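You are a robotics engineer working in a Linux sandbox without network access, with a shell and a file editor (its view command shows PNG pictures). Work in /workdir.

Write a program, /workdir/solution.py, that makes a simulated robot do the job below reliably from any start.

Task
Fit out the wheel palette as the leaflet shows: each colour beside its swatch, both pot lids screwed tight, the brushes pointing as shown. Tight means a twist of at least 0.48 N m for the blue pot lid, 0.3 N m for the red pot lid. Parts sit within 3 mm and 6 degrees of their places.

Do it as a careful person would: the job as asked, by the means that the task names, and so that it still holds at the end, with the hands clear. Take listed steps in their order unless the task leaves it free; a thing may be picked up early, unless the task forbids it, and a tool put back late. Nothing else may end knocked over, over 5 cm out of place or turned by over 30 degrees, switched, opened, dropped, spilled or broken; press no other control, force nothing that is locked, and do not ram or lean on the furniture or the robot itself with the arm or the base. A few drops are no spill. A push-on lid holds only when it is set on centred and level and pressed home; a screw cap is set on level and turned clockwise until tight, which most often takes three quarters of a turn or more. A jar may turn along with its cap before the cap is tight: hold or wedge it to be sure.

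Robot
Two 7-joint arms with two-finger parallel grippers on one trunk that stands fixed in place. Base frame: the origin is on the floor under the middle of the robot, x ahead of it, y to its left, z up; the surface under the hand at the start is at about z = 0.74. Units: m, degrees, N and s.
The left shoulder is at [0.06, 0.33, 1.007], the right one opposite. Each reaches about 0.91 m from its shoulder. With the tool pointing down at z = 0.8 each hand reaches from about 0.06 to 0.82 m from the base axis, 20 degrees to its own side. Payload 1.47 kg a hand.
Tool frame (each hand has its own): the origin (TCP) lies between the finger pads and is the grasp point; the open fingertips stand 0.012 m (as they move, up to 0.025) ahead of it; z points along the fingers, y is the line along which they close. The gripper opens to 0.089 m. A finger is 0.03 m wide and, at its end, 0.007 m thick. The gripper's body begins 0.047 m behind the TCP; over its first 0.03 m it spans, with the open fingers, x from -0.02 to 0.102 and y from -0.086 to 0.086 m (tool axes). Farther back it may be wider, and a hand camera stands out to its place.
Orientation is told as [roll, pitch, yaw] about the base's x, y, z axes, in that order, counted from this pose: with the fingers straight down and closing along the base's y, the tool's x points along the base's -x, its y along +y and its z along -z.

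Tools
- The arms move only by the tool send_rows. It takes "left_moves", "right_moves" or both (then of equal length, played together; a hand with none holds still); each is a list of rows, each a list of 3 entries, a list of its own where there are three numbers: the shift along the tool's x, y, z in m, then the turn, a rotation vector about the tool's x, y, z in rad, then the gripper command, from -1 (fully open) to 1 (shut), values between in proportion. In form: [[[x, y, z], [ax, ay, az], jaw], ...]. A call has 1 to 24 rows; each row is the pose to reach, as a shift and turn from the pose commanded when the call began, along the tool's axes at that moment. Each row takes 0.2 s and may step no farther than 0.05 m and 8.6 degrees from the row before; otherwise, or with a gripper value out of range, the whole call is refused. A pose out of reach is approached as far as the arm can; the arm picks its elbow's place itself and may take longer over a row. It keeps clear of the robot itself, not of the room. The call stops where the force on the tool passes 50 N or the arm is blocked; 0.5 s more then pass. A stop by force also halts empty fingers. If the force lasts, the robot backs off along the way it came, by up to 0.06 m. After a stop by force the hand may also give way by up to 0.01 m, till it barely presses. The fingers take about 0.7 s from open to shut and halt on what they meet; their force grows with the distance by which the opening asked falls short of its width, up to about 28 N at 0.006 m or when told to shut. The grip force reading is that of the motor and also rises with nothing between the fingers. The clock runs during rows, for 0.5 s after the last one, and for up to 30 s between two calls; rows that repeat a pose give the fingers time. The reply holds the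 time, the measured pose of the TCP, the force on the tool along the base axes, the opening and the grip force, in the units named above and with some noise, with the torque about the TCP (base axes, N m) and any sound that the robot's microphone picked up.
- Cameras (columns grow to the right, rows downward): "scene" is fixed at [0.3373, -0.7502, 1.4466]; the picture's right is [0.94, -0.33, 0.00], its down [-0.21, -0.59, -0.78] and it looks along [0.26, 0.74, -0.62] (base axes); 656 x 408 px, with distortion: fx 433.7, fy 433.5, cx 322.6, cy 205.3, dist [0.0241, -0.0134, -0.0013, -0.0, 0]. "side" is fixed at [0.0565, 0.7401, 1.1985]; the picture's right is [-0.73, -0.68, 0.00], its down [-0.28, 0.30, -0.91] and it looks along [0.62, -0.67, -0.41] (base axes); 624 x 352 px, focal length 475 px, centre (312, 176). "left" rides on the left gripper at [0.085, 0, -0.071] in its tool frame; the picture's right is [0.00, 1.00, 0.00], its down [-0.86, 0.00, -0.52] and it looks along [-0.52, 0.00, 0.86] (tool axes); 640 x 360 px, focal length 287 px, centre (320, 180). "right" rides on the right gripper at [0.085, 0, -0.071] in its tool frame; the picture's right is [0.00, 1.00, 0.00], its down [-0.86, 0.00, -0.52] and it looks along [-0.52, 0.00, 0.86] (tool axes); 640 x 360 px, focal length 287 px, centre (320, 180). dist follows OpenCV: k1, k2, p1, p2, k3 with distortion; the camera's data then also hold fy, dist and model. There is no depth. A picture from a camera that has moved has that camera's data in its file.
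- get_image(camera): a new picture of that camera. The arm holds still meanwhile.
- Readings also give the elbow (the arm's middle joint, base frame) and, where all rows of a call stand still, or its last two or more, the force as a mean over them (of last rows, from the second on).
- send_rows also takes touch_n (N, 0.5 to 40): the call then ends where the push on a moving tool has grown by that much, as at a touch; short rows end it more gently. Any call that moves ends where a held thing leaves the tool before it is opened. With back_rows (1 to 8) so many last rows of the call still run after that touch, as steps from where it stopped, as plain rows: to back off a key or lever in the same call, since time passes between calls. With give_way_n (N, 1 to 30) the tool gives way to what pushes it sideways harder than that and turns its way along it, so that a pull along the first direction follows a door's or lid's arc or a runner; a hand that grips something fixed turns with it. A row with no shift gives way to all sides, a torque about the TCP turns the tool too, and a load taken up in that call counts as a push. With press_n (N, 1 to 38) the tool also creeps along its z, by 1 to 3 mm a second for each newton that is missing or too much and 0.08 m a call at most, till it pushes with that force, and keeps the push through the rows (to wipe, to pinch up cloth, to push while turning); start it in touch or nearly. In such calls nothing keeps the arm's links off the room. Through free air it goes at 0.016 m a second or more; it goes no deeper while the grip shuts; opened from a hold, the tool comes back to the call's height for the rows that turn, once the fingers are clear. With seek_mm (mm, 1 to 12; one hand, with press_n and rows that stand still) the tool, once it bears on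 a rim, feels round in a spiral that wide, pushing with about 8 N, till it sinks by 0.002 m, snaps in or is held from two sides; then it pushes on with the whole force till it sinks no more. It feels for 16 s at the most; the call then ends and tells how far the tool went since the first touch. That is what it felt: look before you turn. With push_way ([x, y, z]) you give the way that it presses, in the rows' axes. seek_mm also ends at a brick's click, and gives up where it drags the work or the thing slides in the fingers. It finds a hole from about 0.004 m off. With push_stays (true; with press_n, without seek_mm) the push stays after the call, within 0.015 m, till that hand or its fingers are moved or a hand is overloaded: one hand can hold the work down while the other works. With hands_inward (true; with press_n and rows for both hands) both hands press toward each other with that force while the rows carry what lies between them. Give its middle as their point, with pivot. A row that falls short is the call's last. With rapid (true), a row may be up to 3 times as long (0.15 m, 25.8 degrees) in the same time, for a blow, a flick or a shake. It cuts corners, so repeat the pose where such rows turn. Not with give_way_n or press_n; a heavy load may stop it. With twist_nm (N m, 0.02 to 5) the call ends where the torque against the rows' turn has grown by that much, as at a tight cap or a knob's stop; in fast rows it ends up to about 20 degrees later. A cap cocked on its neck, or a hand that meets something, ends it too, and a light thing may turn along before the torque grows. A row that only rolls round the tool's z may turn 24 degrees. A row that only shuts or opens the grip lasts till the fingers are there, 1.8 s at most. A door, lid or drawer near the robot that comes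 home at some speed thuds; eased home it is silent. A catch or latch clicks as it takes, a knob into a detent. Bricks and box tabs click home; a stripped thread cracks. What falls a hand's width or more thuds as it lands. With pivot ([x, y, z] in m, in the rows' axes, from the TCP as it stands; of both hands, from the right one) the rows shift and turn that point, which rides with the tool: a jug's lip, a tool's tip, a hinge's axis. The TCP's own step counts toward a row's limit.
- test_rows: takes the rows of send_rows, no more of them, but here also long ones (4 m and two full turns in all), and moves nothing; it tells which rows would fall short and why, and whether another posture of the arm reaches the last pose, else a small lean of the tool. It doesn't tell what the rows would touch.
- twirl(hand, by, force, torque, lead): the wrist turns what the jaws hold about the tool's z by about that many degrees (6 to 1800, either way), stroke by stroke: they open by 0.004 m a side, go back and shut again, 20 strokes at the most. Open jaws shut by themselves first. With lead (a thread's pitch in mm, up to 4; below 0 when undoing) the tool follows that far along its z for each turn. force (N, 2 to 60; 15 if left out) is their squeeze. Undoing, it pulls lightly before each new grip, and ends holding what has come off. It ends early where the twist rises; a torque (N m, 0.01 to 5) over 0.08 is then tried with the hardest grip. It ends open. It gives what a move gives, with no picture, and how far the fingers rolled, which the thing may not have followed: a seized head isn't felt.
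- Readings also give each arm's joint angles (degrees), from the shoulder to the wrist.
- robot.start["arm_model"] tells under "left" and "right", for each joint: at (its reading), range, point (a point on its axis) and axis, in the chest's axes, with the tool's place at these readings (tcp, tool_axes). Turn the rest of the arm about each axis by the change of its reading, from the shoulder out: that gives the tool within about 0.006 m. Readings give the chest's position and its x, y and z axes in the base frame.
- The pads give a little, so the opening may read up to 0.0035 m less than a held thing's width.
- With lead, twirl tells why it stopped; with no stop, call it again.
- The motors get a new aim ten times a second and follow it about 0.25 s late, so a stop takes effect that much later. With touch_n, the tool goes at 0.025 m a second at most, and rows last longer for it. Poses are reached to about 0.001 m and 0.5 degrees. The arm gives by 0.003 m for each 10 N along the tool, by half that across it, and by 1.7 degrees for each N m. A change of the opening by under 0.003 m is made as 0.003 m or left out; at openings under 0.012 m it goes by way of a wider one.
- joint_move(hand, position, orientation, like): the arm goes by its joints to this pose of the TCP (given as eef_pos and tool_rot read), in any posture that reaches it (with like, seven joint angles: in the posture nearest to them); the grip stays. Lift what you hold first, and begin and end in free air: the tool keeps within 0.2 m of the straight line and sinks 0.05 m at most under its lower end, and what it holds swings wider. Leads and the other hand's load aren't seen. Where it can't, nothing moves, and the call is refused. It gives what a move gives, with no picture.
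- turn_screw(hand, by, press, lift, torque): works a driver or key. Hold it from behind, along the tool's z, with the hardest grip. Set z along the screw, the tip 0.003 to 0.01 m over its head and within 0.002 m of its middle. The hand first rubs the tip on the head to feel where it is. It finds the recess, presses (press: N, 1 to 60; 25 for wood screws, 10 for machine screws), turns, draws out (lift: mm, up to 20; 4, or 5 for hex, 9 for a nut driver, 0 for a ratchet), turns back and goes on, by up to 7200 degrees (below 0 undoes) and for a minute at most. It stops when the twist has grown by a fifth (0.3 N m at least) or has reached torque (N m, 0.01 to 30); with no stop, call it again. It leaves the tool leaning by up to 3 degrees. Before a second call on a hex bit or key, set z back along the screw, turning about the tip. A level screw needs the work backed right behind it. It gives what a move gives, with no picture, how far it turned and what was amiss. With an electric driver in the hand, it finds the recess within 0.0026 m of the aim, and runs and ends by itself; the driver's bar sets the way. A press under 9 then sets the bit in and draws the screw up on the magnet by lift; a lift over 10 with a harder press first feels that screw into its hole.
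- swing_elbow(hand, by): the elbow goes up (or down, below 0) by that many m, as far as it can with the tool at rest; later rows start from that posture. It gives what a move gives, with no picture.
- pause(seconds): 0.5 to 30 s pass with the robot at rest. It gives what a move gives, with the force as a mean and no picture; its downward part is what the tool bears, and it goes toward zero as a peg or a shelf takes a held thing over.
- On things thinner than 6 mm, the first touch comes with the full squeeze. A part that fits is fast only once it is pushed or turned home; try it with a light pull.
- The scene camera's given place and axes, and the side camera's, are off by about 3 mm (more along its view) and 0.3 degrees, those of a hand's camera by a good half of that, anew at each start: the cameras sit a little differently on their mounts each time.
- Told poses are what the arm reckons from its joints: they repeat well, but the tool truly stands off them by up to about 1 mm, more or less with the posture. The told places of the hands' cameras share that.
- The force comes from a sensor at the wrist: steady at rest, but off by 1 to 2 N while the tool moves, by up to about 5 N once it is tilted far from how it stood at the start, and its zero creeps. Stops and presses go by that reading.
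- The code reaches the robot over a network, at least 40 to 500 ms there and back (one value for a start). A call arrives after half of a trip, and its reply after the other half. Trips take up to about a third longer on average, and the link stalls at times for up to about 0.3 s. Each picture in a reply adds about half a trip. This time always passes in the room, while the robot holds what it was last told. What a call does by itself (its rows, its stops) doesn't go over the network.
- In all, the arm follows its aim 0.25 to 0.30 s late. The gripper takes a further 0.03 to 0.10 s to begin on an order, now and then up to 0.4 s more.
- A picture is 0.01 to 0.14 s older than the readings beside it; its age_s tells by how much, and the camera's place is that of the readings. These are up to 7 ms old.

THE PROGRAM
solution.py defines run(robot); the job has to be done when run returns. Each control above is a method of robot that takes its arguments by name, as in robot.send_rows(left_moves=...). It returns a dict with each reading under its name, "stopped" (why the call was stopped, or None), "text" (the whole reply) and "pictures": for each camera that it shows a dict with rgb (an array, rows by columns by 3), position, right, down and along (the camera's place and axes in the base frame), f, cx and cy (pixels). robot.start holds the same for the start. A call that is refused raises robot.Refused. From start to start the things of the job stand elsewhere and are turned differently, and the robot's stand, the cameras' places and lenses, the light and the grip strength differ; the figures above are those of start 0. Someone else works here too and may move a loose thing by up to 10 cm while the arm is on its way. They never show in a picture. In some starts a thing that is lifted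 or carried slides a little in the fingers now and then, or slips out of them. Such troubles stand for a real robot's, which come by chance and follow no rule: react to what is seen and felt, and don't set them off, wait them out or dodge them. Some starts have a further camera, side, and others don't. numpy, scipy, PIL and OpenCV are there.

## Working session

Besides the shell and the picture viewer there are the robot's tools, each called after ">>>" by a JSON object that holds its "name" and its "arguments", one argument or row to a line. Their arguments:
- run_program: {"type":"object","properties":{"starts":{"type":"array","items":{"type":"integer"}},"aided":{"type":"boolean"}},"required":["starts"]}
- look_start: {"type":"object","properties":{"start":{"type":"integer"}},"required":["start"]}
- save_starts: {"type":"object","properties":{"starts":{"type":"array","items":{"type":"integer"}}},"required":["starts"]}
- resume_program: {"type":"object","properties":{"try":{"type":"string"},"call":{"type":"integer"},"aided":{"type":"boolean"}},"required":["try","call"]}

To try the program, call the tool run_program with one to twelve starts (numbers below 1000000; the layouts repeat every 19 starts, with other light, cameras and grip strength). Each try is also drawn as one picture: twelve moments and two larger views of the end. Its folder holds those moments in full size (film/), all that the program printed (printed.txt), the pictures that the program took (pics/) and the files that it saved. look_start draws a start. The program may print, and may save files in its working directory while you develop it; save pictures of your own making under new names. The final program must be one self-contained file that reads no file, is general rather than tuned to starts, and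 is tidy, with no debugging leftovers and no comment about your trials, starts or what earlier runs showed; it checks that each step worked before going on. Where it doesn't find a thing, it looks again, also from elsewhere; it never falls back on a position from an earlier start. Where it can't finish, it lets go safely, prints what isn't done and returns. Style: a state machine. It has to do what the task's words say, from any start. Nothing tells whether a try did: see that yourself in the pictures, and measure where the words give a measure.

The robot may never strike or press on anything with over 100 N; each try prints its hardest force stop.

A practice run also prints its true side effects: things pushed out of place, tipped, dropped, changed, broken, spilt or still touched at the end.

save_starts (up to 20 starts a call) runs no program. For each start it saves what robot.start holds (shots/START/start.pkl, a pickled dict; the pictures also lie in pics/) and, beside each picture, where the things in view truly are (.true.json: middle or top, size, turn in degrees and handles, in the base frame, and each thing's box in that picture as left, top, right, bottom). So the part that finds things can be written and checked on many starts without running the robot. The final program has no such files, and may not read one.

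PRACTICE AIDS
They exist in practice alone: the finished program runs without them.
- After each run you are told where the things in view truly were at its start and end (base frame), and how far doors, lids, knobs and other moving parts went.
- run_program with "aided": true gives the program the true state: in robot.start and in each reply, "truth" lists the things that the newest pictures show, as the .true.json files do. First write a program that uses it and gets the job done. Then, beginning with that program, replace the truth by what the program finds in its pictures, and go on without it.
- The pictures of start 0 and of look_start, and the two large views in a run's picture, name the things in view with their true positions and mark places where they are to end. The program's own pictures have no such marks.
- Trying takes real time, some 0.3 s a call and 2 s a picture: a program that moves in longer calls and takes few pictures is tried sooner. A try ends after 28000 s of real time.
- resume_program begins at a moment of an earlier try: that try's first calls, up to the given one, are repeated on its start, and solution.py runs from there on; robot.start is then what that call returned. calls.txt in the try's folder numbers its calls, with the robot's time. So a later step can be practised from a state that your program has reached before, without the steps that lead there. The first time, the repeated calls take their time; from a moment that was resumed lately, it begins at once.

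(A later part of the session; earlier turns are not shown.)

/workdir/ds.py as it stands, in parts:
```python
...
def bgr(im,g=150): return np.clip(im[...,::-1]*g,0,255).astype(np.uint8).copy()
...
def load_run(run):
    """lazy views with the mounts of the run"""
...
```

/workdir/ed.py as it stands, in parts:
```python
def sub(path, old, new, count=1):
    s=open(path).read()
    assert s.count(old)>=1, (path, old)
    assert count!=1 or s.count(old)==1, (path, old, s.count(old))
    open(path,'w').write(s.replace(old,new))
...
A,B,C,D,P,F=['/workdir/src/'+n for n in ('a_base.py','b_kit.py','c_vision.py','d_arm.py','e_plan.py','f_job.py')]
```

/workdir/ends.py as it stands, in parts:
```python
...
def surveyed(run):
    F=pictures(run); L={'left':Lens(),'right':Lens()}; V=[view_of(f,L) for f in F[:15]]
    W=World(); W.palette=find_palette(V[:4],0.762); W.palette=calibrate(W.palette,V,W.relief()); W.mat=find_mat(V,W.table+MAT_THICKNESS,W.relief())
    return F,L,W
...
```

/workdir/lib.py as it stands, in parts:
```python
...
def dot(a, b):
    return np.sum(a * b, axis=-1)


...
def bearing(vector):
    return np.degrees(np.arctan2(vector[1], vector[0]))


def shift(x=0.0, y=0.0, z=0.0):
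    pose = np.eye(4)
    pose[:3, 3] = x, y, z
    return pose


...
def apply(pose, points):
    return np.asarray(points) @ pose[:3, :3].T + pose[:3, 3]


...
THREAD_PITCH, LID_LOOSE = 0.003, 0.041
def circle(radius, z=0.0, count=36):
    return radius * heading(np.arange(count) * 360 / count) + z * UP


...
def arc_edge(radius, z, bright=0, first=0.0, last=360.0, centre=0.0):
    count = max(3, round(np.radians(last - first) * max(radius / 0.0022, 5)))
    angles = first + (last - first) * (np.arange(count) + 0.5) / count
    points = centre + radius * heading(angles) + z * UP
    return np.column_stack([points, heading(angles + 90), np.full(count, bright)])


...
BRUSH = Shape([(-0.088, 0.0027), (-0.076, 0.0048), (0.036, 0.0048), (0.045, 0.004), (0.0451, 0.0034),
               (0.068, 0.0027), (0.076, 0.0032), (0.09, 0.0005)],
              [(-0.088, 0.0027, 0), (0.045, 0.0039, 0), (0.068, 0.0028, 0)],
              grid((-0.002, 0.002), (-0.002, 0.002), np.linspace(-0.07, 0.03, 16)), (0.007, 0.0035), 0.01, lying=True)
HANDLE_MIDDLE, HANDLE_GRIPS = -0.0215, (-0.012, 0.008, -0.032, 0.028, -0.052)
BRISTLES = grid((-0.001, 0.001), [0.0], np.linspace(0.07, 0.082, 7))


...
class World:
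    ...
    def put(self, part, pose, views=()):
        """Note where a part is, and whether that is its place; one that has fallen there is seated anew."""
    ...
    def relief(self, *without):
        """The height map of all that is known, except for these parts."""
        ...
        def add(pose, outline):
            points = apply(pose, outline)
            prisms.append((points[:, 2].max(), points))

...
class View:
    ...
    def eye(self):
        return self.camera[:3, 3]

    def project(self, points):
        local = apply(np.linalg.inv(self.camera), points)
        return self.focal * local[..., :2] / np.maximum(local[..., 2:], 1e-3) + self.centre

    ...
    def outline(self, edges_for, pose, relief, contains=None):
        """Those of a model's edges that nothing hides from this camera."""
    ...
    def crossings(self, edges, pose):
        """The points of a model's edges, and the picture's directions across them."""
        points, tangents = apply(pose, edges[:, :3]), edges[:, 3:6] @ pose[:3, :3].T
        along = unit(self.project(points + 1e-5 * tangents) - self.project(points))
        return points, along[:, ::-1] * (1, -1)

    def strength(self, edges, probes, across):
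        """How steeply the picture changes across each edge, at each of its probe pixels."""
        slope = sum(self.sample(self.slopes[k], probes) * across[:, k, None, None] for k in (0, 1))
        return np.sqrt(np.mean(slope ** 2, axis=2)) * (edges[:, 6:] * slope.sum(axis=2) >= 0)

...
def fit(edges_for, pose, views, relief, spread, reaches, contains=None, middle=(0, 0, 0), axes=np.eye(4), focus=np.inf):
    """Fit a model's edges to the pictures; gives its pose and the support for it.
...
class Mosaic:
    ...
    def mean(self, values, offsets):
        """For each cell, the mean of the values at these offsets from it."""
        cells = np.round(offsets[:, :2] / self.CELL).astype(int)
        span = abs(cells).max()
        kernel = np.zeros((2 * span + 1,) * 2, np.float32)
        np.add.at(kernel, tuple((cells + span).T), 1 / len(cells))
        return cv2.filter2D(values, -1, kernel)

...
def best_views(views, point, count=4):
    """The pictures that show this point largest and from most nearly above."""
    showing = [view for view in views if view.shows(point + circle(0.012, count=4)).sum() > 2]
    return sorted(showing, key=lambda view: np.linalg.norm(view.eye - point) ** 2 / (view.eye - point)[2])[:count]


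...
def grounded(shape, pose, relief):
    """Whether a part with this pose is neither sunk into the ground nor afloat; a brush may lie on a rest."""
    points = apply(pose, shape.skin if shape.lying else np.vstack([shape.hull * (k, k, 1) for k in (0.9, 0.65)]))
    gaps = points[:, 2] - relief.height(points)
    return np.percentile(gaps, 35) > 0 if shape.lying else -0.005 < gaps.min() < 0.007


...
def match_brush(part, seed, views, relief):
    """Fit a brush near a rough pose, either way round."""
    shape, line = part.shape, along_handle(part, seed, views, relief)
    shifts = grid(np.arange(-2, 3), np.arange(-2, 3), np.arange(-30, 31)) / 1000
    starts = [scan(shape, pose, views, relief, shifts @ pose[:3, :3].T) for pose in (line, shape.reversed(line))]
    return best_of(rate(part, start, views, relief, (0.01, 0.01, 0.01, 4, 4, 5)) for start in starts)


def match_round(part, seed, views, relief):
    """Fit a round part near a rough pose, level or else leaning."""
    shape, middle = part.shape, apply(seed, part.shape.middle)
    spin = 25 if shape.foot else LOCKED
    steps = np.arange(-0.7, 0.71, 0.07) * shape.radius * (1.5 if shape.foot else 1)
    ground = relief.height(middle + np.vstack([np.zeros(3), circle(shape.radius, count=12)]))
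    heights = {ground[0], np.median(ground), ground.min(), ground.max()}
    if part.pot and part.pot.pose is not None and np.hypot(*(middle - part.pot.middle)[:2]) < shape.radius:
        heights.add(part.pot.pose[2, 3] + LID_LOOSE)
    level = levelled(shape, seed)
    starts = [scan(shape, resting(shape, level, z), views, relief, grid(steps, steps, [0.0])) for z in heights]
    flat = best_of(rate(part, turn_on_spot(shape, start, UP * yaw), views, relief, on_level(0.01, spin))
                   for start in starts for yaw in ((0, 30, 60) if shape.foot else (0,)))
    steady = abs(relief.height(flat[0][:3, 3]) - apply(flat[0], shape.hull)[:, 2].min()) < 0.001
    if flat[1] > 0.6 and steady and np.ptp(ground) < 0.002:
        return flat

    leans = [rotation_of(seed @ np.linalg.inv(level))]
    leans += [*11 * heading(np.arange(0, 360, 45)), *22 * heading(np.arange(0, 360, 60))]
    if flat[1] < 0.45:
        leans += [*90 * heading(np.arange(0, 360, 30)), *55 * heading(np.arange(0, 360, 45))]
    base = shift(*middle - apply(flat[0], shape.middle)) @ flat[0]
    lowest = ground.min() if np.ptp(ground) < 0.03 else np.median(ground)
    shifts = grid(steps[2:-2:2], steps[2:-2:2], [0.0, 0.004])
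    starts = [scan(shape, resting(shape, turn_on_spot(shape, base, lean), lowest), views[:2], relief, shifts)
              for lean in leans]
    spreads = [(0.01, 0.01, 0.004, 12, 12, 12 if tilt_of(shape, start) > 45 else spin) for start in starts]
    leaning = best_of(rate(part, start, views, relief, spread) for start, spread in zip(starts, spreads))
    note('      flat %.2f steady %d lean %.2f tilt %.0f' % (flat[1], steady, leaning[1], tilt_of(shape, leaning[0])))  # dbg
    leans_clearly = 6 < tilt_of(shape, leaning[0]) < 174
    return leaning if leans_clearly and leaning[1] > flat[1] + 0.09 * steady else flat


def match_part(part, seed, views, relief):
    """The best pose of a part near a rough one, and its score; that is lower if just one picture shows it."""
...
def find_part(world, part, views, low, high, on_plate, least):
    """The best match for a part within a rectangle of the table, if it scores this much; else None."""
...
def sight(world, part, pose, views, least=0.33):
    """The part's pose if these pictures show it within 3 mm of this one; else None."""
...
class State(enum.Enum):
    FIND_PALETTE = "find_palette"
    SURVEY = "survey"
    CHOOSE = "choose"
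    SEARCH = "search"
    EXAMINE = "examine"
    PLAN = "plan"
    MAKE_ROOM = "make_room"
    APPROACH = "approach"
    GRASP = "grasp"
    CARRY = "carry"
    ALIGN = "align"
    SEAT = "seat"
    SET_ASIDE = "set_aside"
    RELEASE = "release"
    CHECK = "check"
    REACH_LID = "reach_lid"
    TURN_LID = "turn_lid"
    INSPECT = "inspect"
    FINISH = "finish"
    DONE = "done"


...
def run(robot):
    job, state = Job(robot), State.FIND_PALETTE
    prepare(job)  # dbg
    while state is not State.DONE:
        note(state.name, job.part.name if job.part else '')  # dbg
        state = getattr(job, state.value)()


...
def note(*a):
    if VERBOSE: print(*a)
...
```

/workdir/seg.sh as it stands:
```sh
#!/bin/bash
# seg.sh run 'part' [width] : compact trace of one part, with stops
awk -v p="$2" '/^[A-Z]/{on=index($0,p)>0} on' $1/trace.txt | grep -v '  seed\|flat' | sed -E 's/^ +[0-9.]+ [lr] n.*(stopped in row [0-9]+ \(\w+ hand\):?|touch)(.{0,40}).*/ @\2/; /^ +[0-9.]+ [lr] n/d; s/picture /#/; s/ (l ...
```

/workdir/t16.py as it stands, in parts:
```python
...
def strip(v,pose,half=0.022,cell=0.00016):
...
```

```bash
cd /workdir && cat t58.py; echo ------; cat t56.py; echo ------; cat t55.py; echo -----; cat src/z_dbg.py; echo ----; cat ends.py; cat ed.py
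```

```text
from ends import *
D=np.arange(-0.007,0.00701,0.0002)
def prof(pose,views,relief,rim):
    tot=np.zeros(len(D)); n=0
    for view in views:
        e=view.outline(lambda eye: arc_edge(rim[1],rim[0],0,bearing(eye)-60,bearing(eye)+60),pose,relief)
        if len(e)>4:
            pts,across=view.crossings(e,pose)
            tot+=view.strength(e,view.project(pts[:,None]+D[:,None]*pose[:3,2]),across).mean(axis=0); n+=1
    return tot/max(n,1)
def one(run):
    get,ctx,L=load_run(run); F,L2,W=surveyed(run); out=[]
    S=[get(k) for k,c in ctx.items() if c.startswith('INSPECT')][-3:]
    for _ in range(2):
        for p in W.parts: p.turned=540*bool(p.torque); W.put(p,W.goal(p))
        track_palette(W,S)
    P=W.palette
    for p in W.parts:
        if not p.shape.lying: continue
        W.move_palette(P); goal=W.goal(p)
        f,q=fit_part(BRUSH,goal,S,W.relief(p),(0.005,0.005,0.003,3,3,3),(6,5)+FINE); line=f"{run[5:]} {p.name[:3]} fit {(f-goal)[:3,3]@goal[:3,2]*1e3:5.1f}"
        def show(views):
            goal=W.goal(p); f,q=fit_part(BRUSH,goal,views,W.relief(p),on_level(.002,3),FINE); f=shift(*-goal[:3,2]*dot((f-goal)[:3,3],goal[:3,2]))@f
            s=''
            for rim in BRUSH.rims:
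                t=prof(f,views,W.relief(p),rim); s+=f" {D[t.argmax()]*1e3:5.1f}({t.max():.2f})"
            return s
        line+=' | insp'+show(S)
        ks=[k for k,c in ctx.items() if c=='CHECK '+p.name]
        if ks:
            v=get(ks[-1]); track_palette(W,[v],p.place[:3,3]*(1,1,0),0.06); line+=' | check'+show([v])
        out.append(line)
    return out
for l in sum(Pool(4).map(one,sorted(glob.glob('runs/027*')+glob.glob('runs/021*'))),[]): print(l)
------
from ends import *
def one(run):
    F,L,W=surveyed(run)
    V=[view_of(f,L) for f in F[:15]]; out=[]
    def both(p,pose,B):
        r=W.relief(p); return bristles_show(pose,B,r),max(bristles_show(BRUSH.reversed(pose)@shift(z=d),B,r) for d in (0,-0.023,0.01))
    for p in W.parts:
        if p.shape.lying:
            pose=find_part(W,p,V,W.mat[:2,3]-(.36,.52),W.mat[:2,3]+(.24,.52),False,0.4)
            if pose is None: print('MISSED',run,p.name); continue
            B=best_views(V,apply(pose,BRUSH.middle)); out.append((run[5:],p.name[:3],'rest',*both(p,pose,B),p.score))
            W.put(p,pose)
            f,q=match_part(p,pose,V,W.relief(p)); out.append((run[5:],p.name[:3],'again',f[:3,2]@pose[:3,2],np.linalg.norm((f-pose)[:3,3])*1e3,q))
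    S=[view_of(f,L) for f in F[-3:]]
    for _ in range(2):
        for p in W.parts: p.turned=540*bool(p.torque); W.put(p,W.goal(p))
        track_palette(W,S)
    for p in W.parts:
        if p.shape.lying:
            f,q=match_part(p,p.pose,S,W.relief(p))
            out.append((run[5:],p.name[:3],'clip',*both(p,p.pose,S),q))
            out.append((run[5:],p.name[:3],'clipmatch',f[:3,2]@p.pose[:3,2],np.linalg.norm((f-p.pose)[:3,3])*1e3,q))
    update_parts(W,S,W.palette[:2,3]-.22,W.palette[:2,3]+.22,True)
    bad=[p.name for p in W.parts if not p.seated]
    if bad: print(run,'unseated',bad,flush=True)
    return out
R=sum(Pool(4).map(one,sorted(glob.glob('runs/026*')+glob.glob('runs/021*')+glob.glob('runs/019*'))),[])
for kind in ('rest','again','clip','clipmatch'):
    for n in ('red','bla'):
        X=[r for r in R if r[1:3]==(n,kind)]; a=np.array([r[3:] for r in X])
        print(kind,n,len(X),'tip',np.sort(a[:,0])[:6].round(2),X[a[:,0].argmin()][0],'butt',np.sort(a[:,1])[::-1][:6].round(2),'q',np.sort(a[:,2])[[0,1,2,3,16]].round(2))
------
from ends import *
import lib
run='runs/026_start107'; F,L,W=surveyed(run); V=[view_of(f,L) for f in F[:15]]
by={int(f.split('/')[-1].split('_')[0]):f for f in F}
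P={p.name:p for p in W.parts}
S=[view_of(by[k],L) for k in (547,549,551)]
for n in ('red brush','black brush'):
    p=P[n]; pose=find_part(W,p,V,W.mat[:2,3]-(.36,.52),W.mat[:2,3]+(.24,.52),False,0.4)
    print(n,pose[:3,3],fit_part(BRUSH,pose,S,W.relief(),(0.01,0.01,0.01,4,4,5),(6,5)+FINE)[0][:3,3])
# the cocked lid
lib.note=lambda *a: print(*a) if 'lid' in str(a) or 'flat' in str(a) else None
run='runs/026_start104'; F,L,W=surveyed(run); by={int(f.split('/')[-1].split('_')[0]):f for f in F}
P={p.name:p for p in W.parts}
S=[view_of(by[k],L) for k in (469,471,473)]
for p in W.parts:
    if p.step<=7: p.turned=540*(p.name=='blue lid'); W.put(p,W.goal(p))
track_palette(W,S)
b=P['red lid']; c=b.middle; print(c)
print(sight(W,b,b.pose,best_views(S,c,2)))
pose=find_part(W,b,S,c[:2]-.17,c[:2]+.17,True,0.5); print(pose, None if pose is None else apply(pose,LID.middle)-c)
if pose is None: pose=b.pose
cv2.imwrite('v/m.png',np.hstack([overlay(v,LID,pose,W.relief(b),130,3) for v in S]+[overlay(view_of(by[459],L,0.047),LID,b.pose,OPEN_VIEW,195,2)]))
-----

import pickle as _pickle
_LOG = open('trace.txt', 'w')
_REC = []


def trace(arm, batch, options):
    r = arm.reply
    s = arm.side
    miss, tw = difference(batch[-1], arm.pose)
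    st, bend, roll = arm.posture(arm.pose)
    j = r[s + '_joint angles']
    extra = {k: v for k, v in r.items() if not (k.startswith(('left', 'right', 'chest', 'stopped')) or k in ('text', 'time_s', 'pictures', 'truth'))}
    print(f"  {r['time_s']:7.1f} {s[0]} n{len(batch)} {r[s+'_eef_pos']} {r[s+'_tool_rot']} miss {np.round((arm.pose-batch[-1])[:3,3]*1e3,1)} {np.linalg.norm(tw):.1f} F{r[s+'_ft_force']} M{r[s+'_moment']} w{r[s+'_width']} {r[s+'_finger_force']} st{st:.3f} j6 {j[5]}/{bend:.0f} j7 {j[6]}/{roll-180:.0f} j5 {j[4]} J {j[0]:.0f} {j[1]:.0f} {j[2]:.0f}",
          options or '', (r['stopped'] or '')[:150], extra or '', *__import__('re').findall(r'\(row \d+: [^;]*', r['text'])[:1], file=_LOG, flush=True)


def record(arm, picture, reply):
    T = reply.get('truth') or []
    _TRUTH.clear()
    _TRUTH.update({t['name']: t for t in (T['things'] if isinstance(T, dict) else T)})
    _REC.append(dict(side=arm.side, pose=arm.pose, width=arm.width, truth=dict(_TRUTH), mount=arm.lens.mount.copy(), cam={k: v for k, v in picture.items() if k != 'rgb'}))
    print('  picture', len(_REC) - 1, arm.side, file=_LOG, flush=True)
    _pickle.dump(_REC, open('views.pkl', 'wb'))


def note(*a):
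    print(*a, file=_LOG, flush=True)


_TRUTH = {}
_NAME = {'tape roll': 'masking tape roll', 'blue pot': 'blue water pot', 'red pot': 'red water pot'}


def prepare(job):
    pass


def check_truth(job, tag, pose=None):
    part = job.part
    pose = part.pose if pose is None else pose
    t = _TRUTH.get(_NAME.get(part.name, part.name.replace('cake', 'colour cake')))
    if t and pose is not None:
        note('   TRUTH', np.round((apply(pose, part.shape.middle) - t['centre']) * 1e3, 1), 't', round(tilt_of(part.shape, pose)), t['tilt'], *(('yaw', round(bearing(pose[:3, 0]) % 90, 1), round(t['yaw'] % 90, 1)) if part.shape.foot else ()))


_WORLDS = []


def keep_world(world, views, low, high, on_plate):
    _WORLDS.append(dict(last=len(_REC), count=len(views), low=low, high=high, on_plate=on_plate, palette=world.palette, mat=world.mat,
                        rests={p.name: r for p, r in world.rests.items()}, parts={p.name: (p.pose, p.seated, p.turned) for p in world.parts}))
    _pickle.dump(_WORLDS, open('worlds.pkl', 'wb'))
----
"""python ends.py NNN : measures the end state of runs of the final build in their last three pictures"""
from ds import *
import sys,json
from multiprocessing import Pool
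CAM=shift(0.085,0,-0.071); CAM[:3,:3]=Rotation.from_matrix(np.column_stack([(0,1,0),(-0.857,0,-0.515),(-0.515,0,0.857)])).as_matrix()
def pictures(run):
    return sorted([x for x in glob.glob(run+'/pics/*.png') if '/000_' not in x],key=lambda x:int(x.split('/')[-1].split('_')[0]))
def view_of(f,lenses,width=FULL_OPENING):
    p=json.load(open(f[:-3]+'json')); p['rgb']=cv2.imread(f)[:,:,::-1].copy()
    c=shift(*p['position']); c[:3,:3]=Rotation.from_matrix(np.column_stack([p['right'],p['down'],p['along']])).as_matrix()
    v=View(p,lenses[f[:-4].split('_')[-1]],c@np.linalg.inv(CAM),width); v.file=f; return v
def surveyed(run):
    F=pictures(run); L={'left':Lens(),'right':Lens()}; V=[view_of(f,L) for f in F[:15]]
    W=World(); W.palette=find_palette(V[:4],0.762); W.palette=calibrate(W.palette,V,W.relief()); W.mat=find_mat(V,W.table+MAT_THICKNESS,W.relief())
    return F,L,W
def one(run):
    F,L,W=surveyed(run); S=[view_of(f,L) for f in F[-3:]]
    for _ in range(2):
        for p in W.parts: p.turned=540*bool(p.torque); W.put(p,W.goal(p))
        track_palette(W,S)
    out=[]; worst=0
    for p in W.parts:
        goal=W.goal(p); free=3 if p.shape.lying else LOCKED
        f,q=fit_part(p.shape,goal,S,W.relief(p),(0.005,0.005,0.003,3,3,3 if p.shape.lying or p.shape.foot else LOCKED),(6,5)+FINE)
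        d=(apply(f,p.shape.middle)-apply(goal,p.shape.middle))@W.palette[:3,:3]*1e3; a=angle_between(f[:3,2],goal[:3,2])
        if p.shape in (BRUSH,LID) or p.name=='red pot' or np.linalg.norm(d)>2.3 or a>4: out.append(f"{p.name} {np.linalg.norm(d):.1f}mm/{a:.1f}° q{q:.2f}")
    corners=apply(W.palette,rectangle(.19,.13,.01)); v=max(S,key=lambda v:v.shows(apply(W.palette,grid(np.linspace(-.16,.16,9),np.linspace(-.1,.1,7),[.02]))).sum())
    H=cv2.getPerspectiveTransform(v.project(corners).astype(np.float32),np.float32([(570,0),(0,0),(0,390),(570,390)]))
    im=cv2.warpPerspective(cv2.imread(v.file),H,(570,390),flags=cv2.INTER_CUBIC); cv2.putText(im,run[5:],(4,16),0,.5,(0,255,255),1)
    return f"{run[5:]} pics {len(F)} | "+' | '.join(out),im
if __name__=='__main__':
    runs=sorted(glob.glob(f'runs/{sys.argv[1]}*'),key=lambda r:int(r.split('start')[1]))
    R=Pool(4).map(one,runs); ims=[r[1] for r in R]
    for r in R: print(r[0])
    while len(ims)%3: ims.append(ims[0]*0)
    cv2.imwrite('v/m.png',np.vstack([np.hstack(ims[i:i+3]) for i in range(0,len(ims),3)]))
def sub(path, old, new, count=1):
    s=open(path).read()
    assert s.count(old)>=1, (path, old)
    assert count!=1 or s.count(old)==1, (path, old, s.count(old))
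    open(path,'w').write(s.replace(old,new))
def between(path, start, end, new):
    s=open(path).read()
    a=s.index(start); b=s.index(end,a) if end else len(s)
    open(path,'w').write(s[:a]+new+s[b:])
A,B,C,D,P,F=['/workdir/src/'+n for n in ('a_base.py','b_kit.py','c_vision.py','d_arm.py','e_plan.py','f_job.py')]
```

```bash
cd /workdir && sed -n 280,297p src/c_vision.py; cat ds.py; cat build.py; nproc; ls runs | tail -50 | tr '\n' ' '
```

```text
    def score_at(spin):
        return (mosaic.mean(green, apply(spin, border[:, :3] + inward))
                - mosaic.mean(green, apply(spin, border[:, :3] - inward)))

    pose = mosaic.best_pose(score_at, np.arange(-12, 13, 2))[0]
    return fit(mat_edges, pose, views, relief, on_level(0.01, 2), (8, 6, 4, 3, 2))[0]


def fit_part(shape, pose, views, relief, spread, reaches, axes=np.eye(4)):
    return fit(shape.edges, pose, views, relief, spread, reaches, shape.contains, shape.middle, axes)


def seen_colour(shape, pose, views):
    """The median colour of a part at this pose, or None if no picture shows it."""
    points = apply(pose, shape.skin)
    colours = [colour for view in views for colour in view.sample(view.image, view.project(points))[view.shows(points)]]
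    return np.median(colours, axis=0) if len(colours) > 3 else None

import pickle,glob,cv2,numpy as np
from lib import *
from truth import truth
np.set_printoptions(precision=4,suppress=True,linewidth=200)
RUNS={int(r.split('start')[1]):r for r in glob.glob('runs/01[01]_start*')}
def views_of(run,idx=None,lenses=None):
    rec=pickle.load(open(run+'/views.pkl','rb'))
    f=sorted([x for x in glob.glob(run+'/pics/*.png') if '/000_' not in x],key=lambda x:int(x.split('/')[-1].split('_')[0]))
    lenses=lenses or {'left':Lens(),'right':Lens()}
    out=[]
    for k in (range(len(rec)) if idx is None else idx):
        r=rec[k]; p=dict(r['cam'],rgb=cv2.imread(f[k])[:,:,::-1].copy())
        v=View(p,lenses[r['side']],r['pose'],r['width']); v.k=k; v.side=r['side']; out.append(v)
    return out
def bgr(im,g=150): return np.clip(im[...,::-1]*g,0,255).astype(np.uint8).copy()
def yaw(p): return np.degrees(np.arctan2(p[1,0],p[0,0]))
def overlay(v,shape,pose,relief,size=110,zoom=3,g=170):
    c=v.project(apply(pose,shape.middle))
    im=cv2.getRectSubPix(bgr(v.image,g),(size,size),tuple(map(float,c))); im=cv2.resize(im,None,fx=zoom,fy=zoom,interpolation=cv2.INTER_CUBIC)
    e=v.outline(shape.edges,pose,relief,shape.contains)
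    for q in v.project(apply(pose,e[:,:3])):
        q=(q-c+(size-1)/2+0.5)*zoom-0.5; cv2.circle(im,tuple(np.round(q*8).astype(int)),8,(0,255,0),-1,cv2.LINE_AA,3)
    return im
def setup(s):
    pal,mat,ls=pickle.load(open(f'v/cal{s}.pkl','rb'))
    V=views_of(RUNS[s],lenses=dict(left=ls[0],right=ls[1])); W=World(); W.palette=pal; W.mat=mat
    return V,W,truth(s),{p.name:p for p in W.parts}
import re
def load_run(run):
    """lazy views with the mounts of the run"""
    rec=pickle.load(open(run+'/views.pkl','rb'))
    f=sorted([x for x in glob.glob(run+'/pics/*.png') if '/000_' not in x],key=lambda x:int(x.split('/')[-1].split('_')[0]))
    lenses={'left':Lens(),'right':Lens()}
    for r in rec: lenses[r['side']].mount=r['mount']
    def get(k):
        r=rec[k]; p=dict(r['cam'],rgb=cv2.imread(f[k])[:,:,::-1].copy())
        v=View(p,lenses[r['side']],r['pose'],r['width']); v.k=k; v.side=r['side']; v.truth=r.get('truth'); v.file=f[k]; v.width=r['width']; return v
    for side in lenses:
        get([k for k,r in enumerate(rec) if r['side']==side][0])
    ctx={}; st=''
    for l in open(run+'/trace.txt'):
        if l[:1].isupper(): st=l.strip()
        m=re.match(r'\s+picture (\d+)',l)
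        if m: ctx[int(m.group(1))]=st
    return get,ctx,lenses
import sys,glob,re
final='--final' in sys.argv
extra=[a for a in sys.argv[1:] if not a.startswith('--')]
files=sorted(glob.glob('/workdir/src/[a-y]_*.py'))
txt=''.join(open(f).read() for f in files)
if final:
    txt=''.join(l for l in txt.splitlines(True) if not l.rstrip().endswith('# dbg'))
else:
    open('/workdir/lib.py','w').write(txt+'\n\ndef trace(*a): pass\ndef record(*a): pass\ndef check_truth(*a): pass\ndef keep_world(*a): pass\ndef note(*a):\n    if VERBOSE: print(*a)\nVERBOSE=[]\n')
    txt+=open('/workdir/src/z_dbg.py').read()
for e in extra: txt+='\n'+open(e).read()
if '--lib' not in sys.argv: open('/workdir/solution.py','w').write(txt.rstrip()+'\n')
compile(txt,'s','exec'); print(len(txt.splitlines()),'lines')
2
020_start23 020_start44 021_start59 021_start60 021_start61 021_start62 021_start63 021_start64 021_start65 021_start66 021_start67 021_start68 021_start69 021_start70 022_start13 022_start17 022_start18 022_start4 022_start6 022_start8 023_start13 023_start17 023_start18 023_start22 023_start4 023_start8 024_start24 024_start26 024_start29 024_start31 024_start33 024_start35 025_start13 025_start31 025_start39 025_start44 026_start101 026_start102 026_start103 026_start104 026_start105 026_start106 026_start107 026_start108 026_start109 026_start110 026_start111 026_start112 027_start104 027_start107 
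```

```bash
cd /workdir && cp -r src old/src_v11 && cat > e80.py <<'EOF'
from ed import *
sub(C,'''def fit_part(shape, pose, views, relief, spread, reaches, axes=np.eye(4)):
    return fit(shape.edges, pose, views, relief, spread, reaches, shape.contains, shape.middle, axes)
''','''def slid_to_ferrule(pose, views, relief):
    """A brush's pose, slid along its axis to where the pictures show its handle meet the ferrule."""
    def near_side(eye):
        return arc_edge(FERRULE_RADIUS, FERRULE_START, 0, bearing(eye) - 60, bearing(eye) + 60)

    slides, profiles = np.outer(np.linspace(-0.007, 0.007, 71), pose[:3, 2]), []
    for view in views:
        edges = view.outline(near_side, pose, relief)
        if len(edges) > 4:
            points, across = view.crossings(edges, pose)
            profiles.append(view.strength(edges, view.project(points[:, None] + slides), across).mean(axis=0))
    if not profiles:
        note('      ferrule hidden')  # dbg
        return pose
    profile = np.mean(profiles, axis=0)
    note('      ferrule %.1f peak %.3f median %.3f n %d' % (profile.argmax() * 0.2 - 7, profile.max(), np.median(profile), len(profiles)))  # dbg
    return shift(*slides[profile.argmax()]) @ pose if profile.max() > 0.05 else pose


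def fit_part(shape, pose, views, relief, spread, reaches, axes=np.eye(4)):
    pose, quality = fit(shape.edges, pose, views, relief, spread, reaches, shape.contains, shape.middle, axes)
    return slid_to_ferrule(pose, views, relief) if shape.lying else pose, quality
''')
sub(B,'''HANDLE_MIDDLE, HANDLE_GRIPS = -0.0215, (-0.012, 0.008, -0.032, 0.028, -0.052)
''','''HANDLE_MIDDLE, HANDLE_GRIPS = -0.0215, (-0.012, 0.008, -0.032, 0.028, -0.052)
FERRULE_START, FERRULE_RADIUS = 0.045, 0.0039
''')
EOF
python e80.py && python build.py --lib && cat > t59.py <<'EOF'
from ends import *
import lib
def one(run):
    get,ctx,L=load_run(run); F,L2,W=surveyed(run); out=[]
    V=[get(k) for k,c in ctx.items() if c.startswith(('FIND','SURVEY'))][:20]
    log=[]; lib.note=lambda *a: log.append(a[0].strip()[8:]) if 'ferrule' in str(a[0]) else None
    for p in W.parts:
        if not p.shape.lying: continue
        pose=find_part(W,p,V,W.mat[:2,3]-(.36,.52),W.mat[:2,3]+(.24,.52),False,0.4)
        if pose is None: out.append(f'{run} MISSED'); continue
        W.put(p,pose); B=best_views(V,p.middle); line=f"{run[5:]} {p.name[:3]}"
        r=W.relief(p); log.clear(); slid_to_ferrule(pose,B,r); line+=' | rest '+log[-1]
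        ks=[k for k,c in ctx.items() if c=='APPROACH '+p.name]
        if ks:
            v=get(ks[0]); f=sight(W,p,pose,[v]); line+=' | appr '+log[-1]
            if f is not None:
                g,q=match_part(p,f,[v]+B[:3],r); line+=f" d {dot((f-pose)[:3,3],pose[:3,2])*1e3:.1f} ref {dot((g-pose)[:3,3],pose[:3,2])*1e3:.1f}"
                pose=g
            else: line+=' NONE'
        ks=[k for k,c in ctx.items() if c=='ALIGN '+p.name]
        out.append(line)
    return out
for l in sum(Pool(2).map(one,sorted(glob.glob('runs/027*')+glob.glob('runs/021*')+glob.glob('runs/024*'))),[]): print(l)
EOF
export OMP_NUM_THREADS=1 OPENBLAS_NUM_THREADS=1; time python t59.py
```

```text
1978 lines
021_start59 red | rest 0.0 peak 0.094 median 0.031 n 4 | appr 0.0 peak 0.130 median 0.013 n 1 d 0.4 ref 0.1
021_start59 bla | rest 0.0 peak 0.125 median 0.030 n 4 | appr 0.0 peak 0.163 median 0.013 n 1 d 0.9 ref 0.5
021_start60 red | rest 0.0 peak 0.093 median 0.035 n 2 | appr 0.2 peak 0.136 median 0.013 n 1 d 0.7 ref 1.0
021_start60 bla | rest 0.0 peak 0.108 median 0.021 n 2 | appr 0.0 peak 0.188 median 0.009 n 1 d 1.0 ref 0.4
021_start61 red | rest 0.0 peak 0.096 median 0.033 n 4 | appr 0.0 peak 0.124 median 0.014 n 1 d -0.2 ref 0.0
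021_start61 bla | rest 0.0 peak 0.131 median 0.034 n 4 | appr 0.0 peak 0.181 median 0.012 n 1 d 0.0 ref 0.0
021_start62 red | rest 0.0 peak 0.123 median 0.034 n 3 | appr 0.2 peak 0.127 median 0.013 n 1 d 0.6 ref 0.3
021_start62 bla | rest 0.0 peak 0.157 median 0.023 n 2 | appr 0.0 peak 0.183 median 0.010 n 1 d 0.7 ref 0.3
021_start63 red | rest 0.0 peak 0.121 median 0.020 n 2 | appr 0.0 peak 0.125 median 0.014 n 1 d -0.1 ref -0.1
021_start63 bla | rest 0.0 peak 0.126 median 0.024 n 3 | appr 0.0 peak 0.175 median 0.012 n 1 d 0.4 ref 0.2
021_start64 red | rest 0.0 peak 0.126 median 0.038 n 3 | appr 0.0 peak 0.134 median 0.013 n 1 d 0.5 ref 0.4
021_start64 bla | rest 0.0 peak 0.140 median 0.019 n 2 | appr 0.0 peak 0.186 median 0.012 n 1 d 0.1 ref 0.1
021_start65 red | rest -0.2 peak 0.123 median 0.028 n 3 | appr 0.0 peak 0.124 median 0.016 n 1 d 0.5 ref -0.1
021_start65 bla | rest 0.0 peak 0.147 median 0.017 n 2 | appr 0.0 peak 0.172 median 0.013 n 1 d 0.3 ref 0.3
021_start66 red | rest -0.2 peak 0.097 median 0.034 n 4 | appr 0.0 peak 0.119 median 0.010 n 1 d 0.5 ref 0.6
021_start66 bla | rest 0.0 peak 0.120 median 0.020 n 2 | appr 0.0 peak 0.151 median 0.013 n 1 d 0.6 ref 0.4
021_start67 red | rest 0.0 peak 0.124 median 0.028 n 3 | appr 0.0 peak 0.130 median 0.013 n 1 d 0.3 ref -0.1
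021_start67 bla | rest 0.0 peak 0.128 median 0.024 n 2 | appr 0.0 peak 0.181 median 0.011 n 1 d 0.4 ref 0.2
021_start68 red | rest 0.0 peak 0.102 median 0.017 n 2 | appr 0.0 peak 0.138 median 0.015 n 1 d -0.9 ref -1.1
021_start68 bla | rest 0.0 peak 0.136 median 0.023 n 2 | appr 0.0 peak 0.183 median 0.011 n 1 d -0.6 ref -0.5
021_start69 red | rest 0.0 peak 0.092 median 0.035 n 4 | appr 0.0 peak 0.128 median 0.013 n 1 d 0.1 ref 0.1
021_start69 bla | rest 0.0 peak 0.115 median 0.025 n 2 | appr -0.2 peak 0.186 median 0.011 n 1 d 0.1 ref -0.0
021_start70 red | rest 0.2 peak 0.100 median 0.024 n 4 | appr 0.0 peak 0.123 median 0.010 n 1 d 0.4 ref 0.4
021_start70 bla | rest 0.0 peak 0.126 median 0.019 n 2 | appr 0.0 peak 0.161 median 0.010 n 1 d 0.7 ref 0.3
024_start24 red | rest 0.0 peak 0.112 median 0.035 n 3 | appr 0.0 peak 0.112 median 0.009 n 1 d 0.6 ref 0.5
024_start24 bla | rest 0.0 peak 0.124 median 0.025 n 2 | appr 0.0 peak 0.163 median 0.013 n 1 d 0.5 ref 0.1
024_start26 red | rest 0.0 peak 0.112 median 0.029 n 4 | appr 0.0 peak 0.137 median 0.013 n 1 d 1.0 ref 0.9
024_start26 bla | rest 0.0 peak 0.134 median 0.020 n 2 | appr 0.0 peak 0.181 median 0.012 n 1 d 0.7 ref 0.3
024_start29 red | rest 0.0 peak 0.112 median 0.036 n 3 | appr 0.0 peak 0.127 median 0.013 n 1 d 1.6 ref 1.3
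024_start29 bla | rest 0.0 peak 0.123 median 0.019 n 2 | appr 0.0 peak 0.180 median 0.011 n 1 d 1.3 ref 1.2
024_start31 red | rest 0.0 peak 0.103 median 0.031 n 4 | appr 0.0 peak 0.125 median 0.014 n 1 d -0.1 ref -0.0
024_start31 bla | rest 0.0 peak 0.117 median 0.019 n 2 | appr 0.0 peak 0.172 median 0.012 n 1 d 0.1 ref -0.1
024_start33 red | rest 0.0 peak 0.102 median 0.033 n 4 | appr 0.0 peak 0.122 median 0.013 n 1 d 0.4 ref 0.3
024_start33 bla | rest 0.0 peak 0.125 median 0.029 n 4 | appr -2.4 peak 0.132 median 0.036 n 1 d -1.9 ref -0.1
024_start35 red | rest 0.0 peak 0.107 median 0.023 n 3 | appr -0.4 peak 0.107 median 0.035 n 1 d -0.4 ref -0.7
024_start35 bla | rest 0.0 peak 0.138 median 0.030 n 3 | appr -0.2 peak 0.158 median 0.013 n 1 d 0.5 ref 0.5
027_start104 red | rest 0.0 peak 0.113 median 0.039 n 3 | appr 0.0 peak 0.119 median 0.013 n 1 d 0.6 ref 0.5
027_start104 bla | rest 0.0 peak 0.126 median 0.023 n 2 | appr 0.0 peak 0.156 median 0.012 n 1 d 0.7 ref 0.5
027_start107 red | rest 0.0 peak 0.088 median 0.027 n 3 | appr 0.0 peak 0.126 median 0.011 n 1 d 0.3 ref 0.4
027_start107 bla | rest 0.0 peak 0.139 median 0.023 n 2 | appr -0.2 peak 0.181 median 0.009 n 1 d 0.1 ref 0.1
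real	1m0.590s
user	1m48.387s
sys	0m1.180s
```

```bash
cd /workdir && cat > t60.py <<'EOF'
from ends import *
import lib
ims=[]
for run,name in (('runs/024_start33','black brush'),('runs/024_start35','red brush'),('runs/024_start29','red brush')):
    get,ctx,L=load_run(run); F,L2,W=surveyed(run)
    V=[get(k) for k,c in ctx.items() if c.startswith(('FIND','SURVEY'))][:20]
    p=[p for p in W.parts if p.name==name][0]
    pose=find_part(W,p,V,W.mat[:2,3]-(.36,.52),W.mat[:2,3]+(.24,.52),False,0.4); W.put(p,pose)
    ks=[k for k,c in ctx.items() if c=='APPROACH '+p.name]; print(ks)
    v=get(ks[0]); f=sight(W,p,pose,[v])
    row=[]
    for q in (pose,f):
        c=v.project(apply(q,(0,0,0.05))); size,zoom=90,5
        im=cv2.getRectSubPix(bgr(v.image,170),(size,size),tuple(map(float,v.project(apply(pose,(0,0,0.05)))))); im=cv2.resize(im,None,fx=zoom,fy=zoom,interpolation=cv2.INTER_CUBIC)
        e=v.outline(BRUSH.edges,q,W.relief(p),BRUSH.contains)
        for x in v.project(apply(q,e[:,:3])):
            x=(x-v.project(apply(pose,(0,0,0.05)))+(size-1)/2+0.5)*zoom-0.5; cv2.circle(im,tuple(np.round(x*8).astype(int)),8,(0,255,0),-1,cv2.LINE_AA,3)
        row.append(im)
    ims.append(np.vstack(row))
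cv2.imwrite('v/m.png',np.hstack(ims))
EOF
export OMP_NUM_THREADS=1 OPENBLAS_NUM_THREADS=1; python t60.py; ./seg.sh runs/024_start33 'black brush' 150 | head -40
```

```text
[137, 141]
[116, 120]
[112, 116]
APPROACH| #137| sight .51 .3 .5 1.2| plan right 1 .7 5 0
DROP 8 14
SEARCH| #138| #139| #140| found .5795 -.4029 .7526 0 .72 0
APPROACH| #141| sight .66 -.2 -.1 .3| plan right 1 6.0 0 10
ALIGN| #142| held .78 -.6 -.1 -. | recess None .15| pal .8 -.7 -.7 -.03
SEAT| @ the force on the tool changed by as muc| gap -.6 .6 .2 -.1
CHECK| #143| pal .79 -.1 .3 -.05| sight .75 . -.2 1.7
INSPECT| #144| #145| #146| pal .89 .3 -.1 .01| sight .76 -. -.1 .7
FINISH|
```

View /workdir/v/m.png

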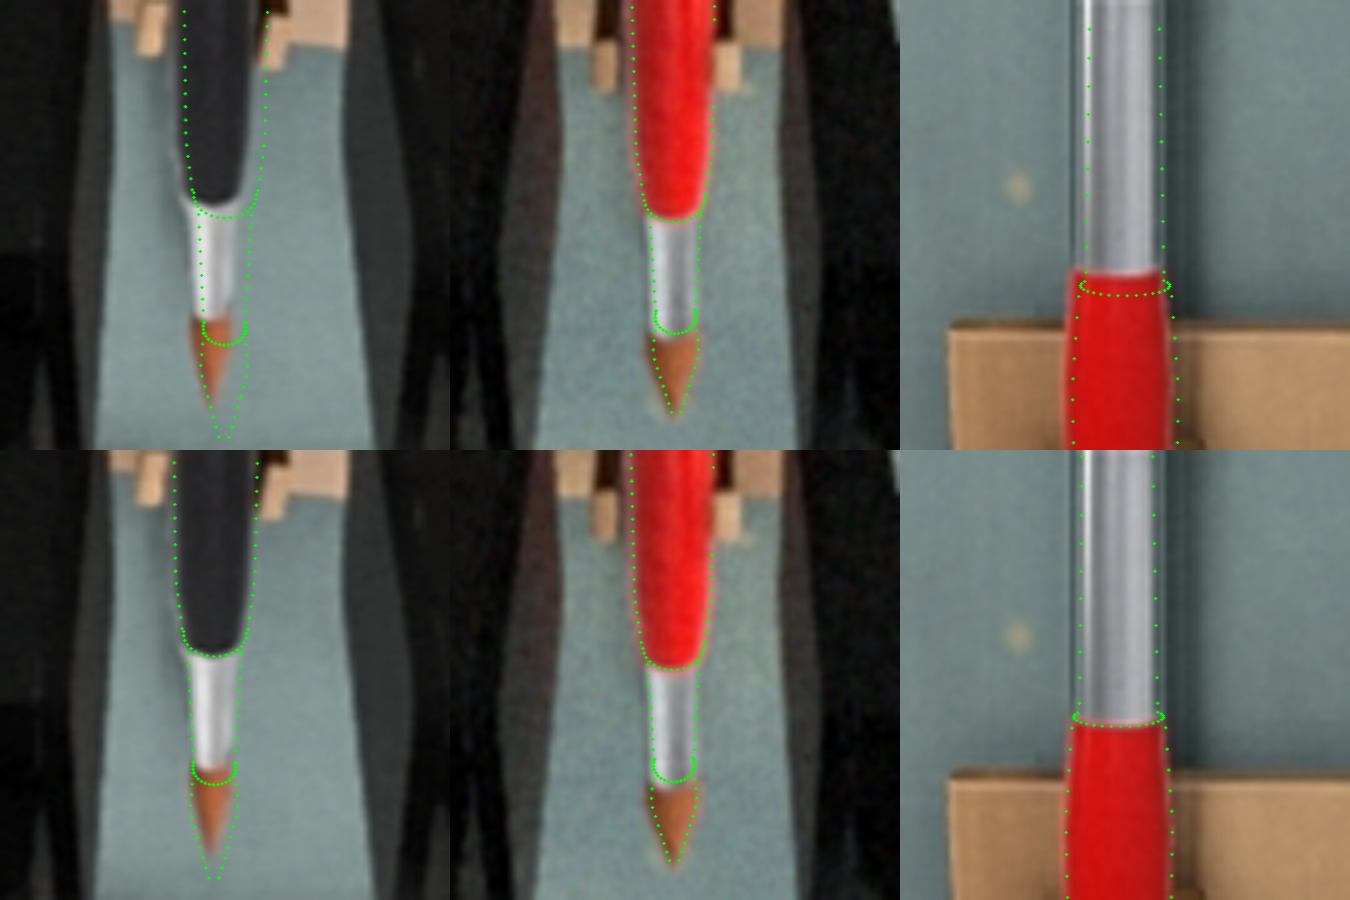

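```bash
cd /workdir && cat > e81.py <<'EOF'
from ed import *
sub(C,'''    return np.percentile(gaps, 35) > 0 if shape.lying else -0.005 < gaps.min() < 0.007
''','''    return np.percentile(gaps, 35) > 0 if shape.lying else (-0.012 if shape.hollow else -0.005) < gaps.min() < 0.007
''')
sub(C,'''    if part.pot and part.pot.pose is not None and np.hypot(*(middle - part.pot.middle)[:2]) < shape.radius:
        heights.add(part.pot.pose[2, 3] + LID_LOOSE)
''','''    lowest = ground.min() if np.ptp(ground) < 0.03 else np.median(ground)
    on_pot = bool(part.pot and part.pot.seated and np.hypot(*(middle - part.pot.middle)[:2]) < shape.radius)
    if on_pot:
        heights, lowest = {part.pot.pose[2, 3] + LID_LOOSE}, part.pot.pose[2, 3] + LID_LOOSE - 0.006
''')
sub(C,'''    lowest = ground.min() if np.ptp(ground) < 0.03 else np.median(ground)
    shifts = grid''','''    shifts = grid''')
sub(C,'''    steady = abs(relief''','''    steady = on_pot or abs(relief''')
EOF
python e81.py && python build.py --lib && export OMP_NUM_THREADS=1 OPENBLAS_NUM_THREADS=1 && python t55.py
```

```text
1979 lines
red brush [ 0.5546 -0.4443  0.7712] [ 0.5567 -0.4441  0.7715]
black brush [ 0.5984 -0.4437  0.7711] [ 0.6007 -0.444   0.7714]
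[ 0.5529 -0.1838  0.8093]
   sight red lid 0.23 [-0.4  1.3] 1.4
None
      flat 0.06 steady 1 lean 0.19 tilt 54
   seed red lid [ 0.535 -0.336  0.753] [ 0.53   -0.344   0.7677] 54 0.19
      flat 0.06 steady 1 lean 0.19 tilt 53
   seed red lid [ 0.517 -0.336  0.753] [ 0.527  -0.3439  0.7682] 53 0.19
      flat 0.19 steady 0 lean 0.28 tilt 87
   seed red lid [ 0.657 -0.092  0.767] [ 0.6519 -0.0936  0.7857] 87 0.28
      flat 0.30 steady 1 lean 0.05 tilt 92
   seed red lid [ 0.531 -0.166  0.767] [ 0.5486 -0.1771  0.8071] 0 0.3
      flat 0.13 steady 1 lean 0.05 tilt 89
   seed red lid [ 0.525 -0.19   0.767] [ 0.5404 -0.1741  0.8071] 0 0.13
      flat 0.06 steady 0 lean 0.15 tilt 95
   seed red lid [ 0.683 -0.134  0.767] [ 0.6744 -0.1176  0.7894] 95 0.1
      flat 0.17 steady 1 lean 0.00 tilt 0
   seed red lid [ 0.569 -0.206  0.767] [ 0.5589 -0.1889  0.8071] 0 0.17
      flat 0.30 steady 1 lean 0.05 tilt 87
   seed red lid [ 0.567 -0.16   0.767] [ 0.5521 -0.1764  0.8071] 0 0.3
      flat 0.38 steady 1 lean 0.59 tilt 24
   seed red lid [ 0.541 -0.172  0.783] [ 0.5522 -0.1801  0.8034] 24 0.59
      flat 0.38 steady 1 lean 0.59 tilt 24
   seed red lid [ 0.559 -0.178  0.783] [ 0.5522 -0.1801  0.8034] 24 0.59
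      flat 0.28 steady 1 lean 0.37 tilt 20
   seed red lid [ 0.655 -0.118  0.783] [ 0.6536 -0.1145  0.7741] 20 0.37
      flat 0.06 steady 1 lean 0.23 tilt 87
   seed red lid [ 0.529 -0.352  0.783] [ 0.5211 -0.3669  0.7696] 87 0.23
      flat 0.10 steady 0 lean 0.18 tilt 54
   seed red lid [ 0.595 -0.016  0.783] [ 0.5919 -0.0206  0.7843] 54 0.18
      flat 0.06 steady 1 lean 0.12 tilt 10
   seed red lid [ 0.615 -0.02   0.783] [ 0.6155 -0.0234  0.7841] 0 0.06
      flat 0.38 steady 1 lean 0.59 tilt 24
   seed red lid [ 0.551 -0.176  0.808] [ 0.5522 -0.1801  0.8034] 24 0.59
      flat 0.13 steady 0 lean 0.37 tilt 20
   seed red lid [ 0.641 -0.128  0.808] [ 0.6532 -0.1147  0.7741] 20 0.37
      flat 0.00 steady 1 lean 0.37 tilt 19
   seed red lid [ 0.645 -0.11   0.808] [ 0.6539 -0.1142  0.7735] 19 0.37
      flat 0.06 steady 1 lean 0.19 tilt 54
   seed red lid [ 0.541 -0.344  0.808] [ 0.5278 -0.348   0.7644] 54 0.19
      flat 0.06 steady 1 lean 0.20 tilt 55
   seed red lid [ 0.519 -0.336  0.808] [ 0.5301 -0.344   0.7678] 55 0.2
      flat 0.10 steady 0 lean 0.14 tilt 87
   seed red lid [ 0.593 -0.018  0.808] [ 0.5991 -0.0054  0.788 ] 87 0.14
[[ 0.9844  0.0197 -0.1748  0.5522]
 [ 0.0458  0.9308  0.3627 -0.1801]
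 [ 0.1699 -0.3651  0.9153  0.8034]
 [ 0.      0.      0.      1.    ]] [-0.0017  0.006  -0.0002]
```

View /workdir/v/m.png

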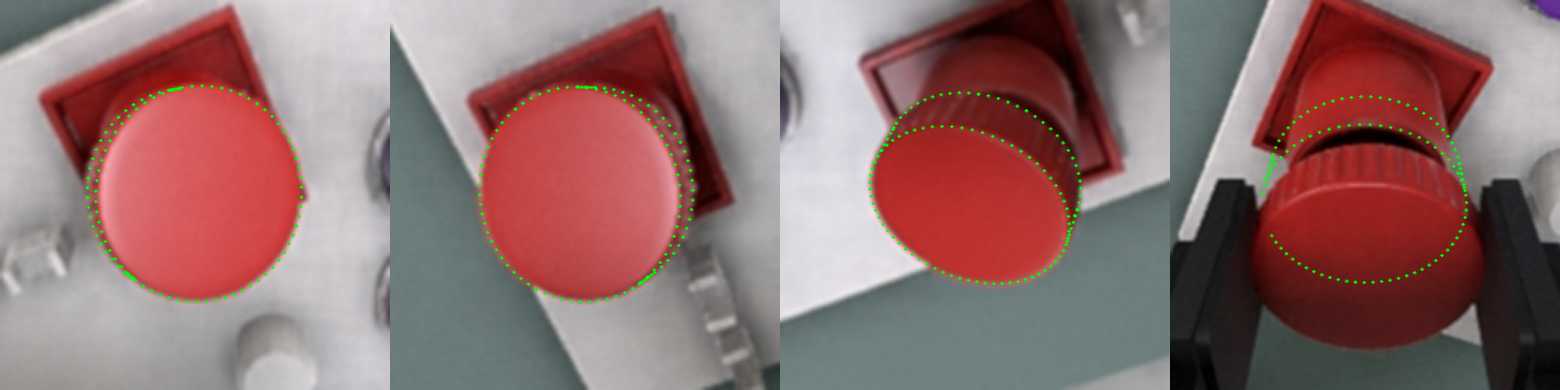

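```bash
cd /workdir && diff -r old/src_v11 src; ls /tmp/bash_jobs.* | tail -3; pgrep -af python | head
```

```text
diff -r old/src_v11/b_kit.py src/b_kit.py
160a161
> FERRULE_START, FERRULE_RADIUS = 0.045, 0.0039
diff -r old/src_v11/c_vision.py src/c_vision.py
287a288,306
> def slid_to_ferrule(pose, views, relief):
>     """A brush's pose, slid along its axis to where the pictures show its handle meet the ferrule."""
>     def near_side(eye):
>         return arc_edge(FERRULE_RADIUS, FERRULE_START, 0, bearing(eye) - 60, bearing(eye) + 60)
> 
>     slides, profiles = np.outer(np.linspace(-0.007, 0.007, 71), pose[:3, 2]), []
>     for view in views:
>         edges = view.outline(near_side, pose, relief)
>         if len(edges) > 4:
>             points, across = view.crossings(edges, pose)
>             profiles.append(view.strength(edges, view.project(points[:, None] + slides), across).mean(axis=0))
>     if not profiles:
>         note('      ferrule hidden')  # dbg
>         return pose
>     profile = np.mean(profiles, axis=0)
>     note('      ferrule %.1f peak %.3f median %.3f n %d' % (profile.argmax() * 0.2 - 7, profile.max(), np.median(profile), len(profiles)))  # dbg
>     return shift(*slides[profile.argmax()]) @ pose if profile.max() > 0.05 else pose
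> 
> 
289c308,309
<     return fit(shape.edges, pose, views, relief, spread, reaches, shape.contains, shape.middle, axes)
---
>     pose, quality = fit(shape.edges, pose, views, relief, spread, reaches, shape.contains, shape.middle, axes)
>     return slid_to_ferrule(pose, views, relief) if shape.lying else pose, quality
379c399
<     return np.percentile(gaps, 35) > 0 if shape.lying else -0.005 < gaps.min() < 0.007
---
>     return np.percentile(gaps, 35) > 0 if shape.lying else (-0.012 if shape.hollow else -0.005) < gaps.min() < 0.007
430,431c450,453
<     if part.pot and part.pot.pose is not None and np.hypot(*(middle - part.pot.middle)[:2]) < shape.radius:
<         heights.add(part.pot.pose[2, 3] + LID_LOOSE)
---
>     lowest = ground.min() if np.ptp(ground) < 0.03 else np.median(ground)
>     on_pot = bool(part.pot and part.pot.seated and np.hypot(*(middle - part.pot.middle)[:2]) < shape.radius)
>     if on_pot:
>         heights, lowest = {part.pot.pose[2, 3] + LID_LOOSE}, part.pot.pose[2, 3] + LID_LOOSE - 0.006
436c458
<     steady = abs(relief.height(flat[0][:3, 3]) - apply(flat[0], shape.hull)[:, 2].min()) < 0.001
---
>     steady = on_pot or abs(relief.height(flat[0][:3, 3]) - apply(flat[0], shape.hull)[:, 2].min()) < 0.001
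445d466
<     lowest = ground.min() if np.ptp(ground) < 0.03 else np.median(ground)
25b6ecff9595
```

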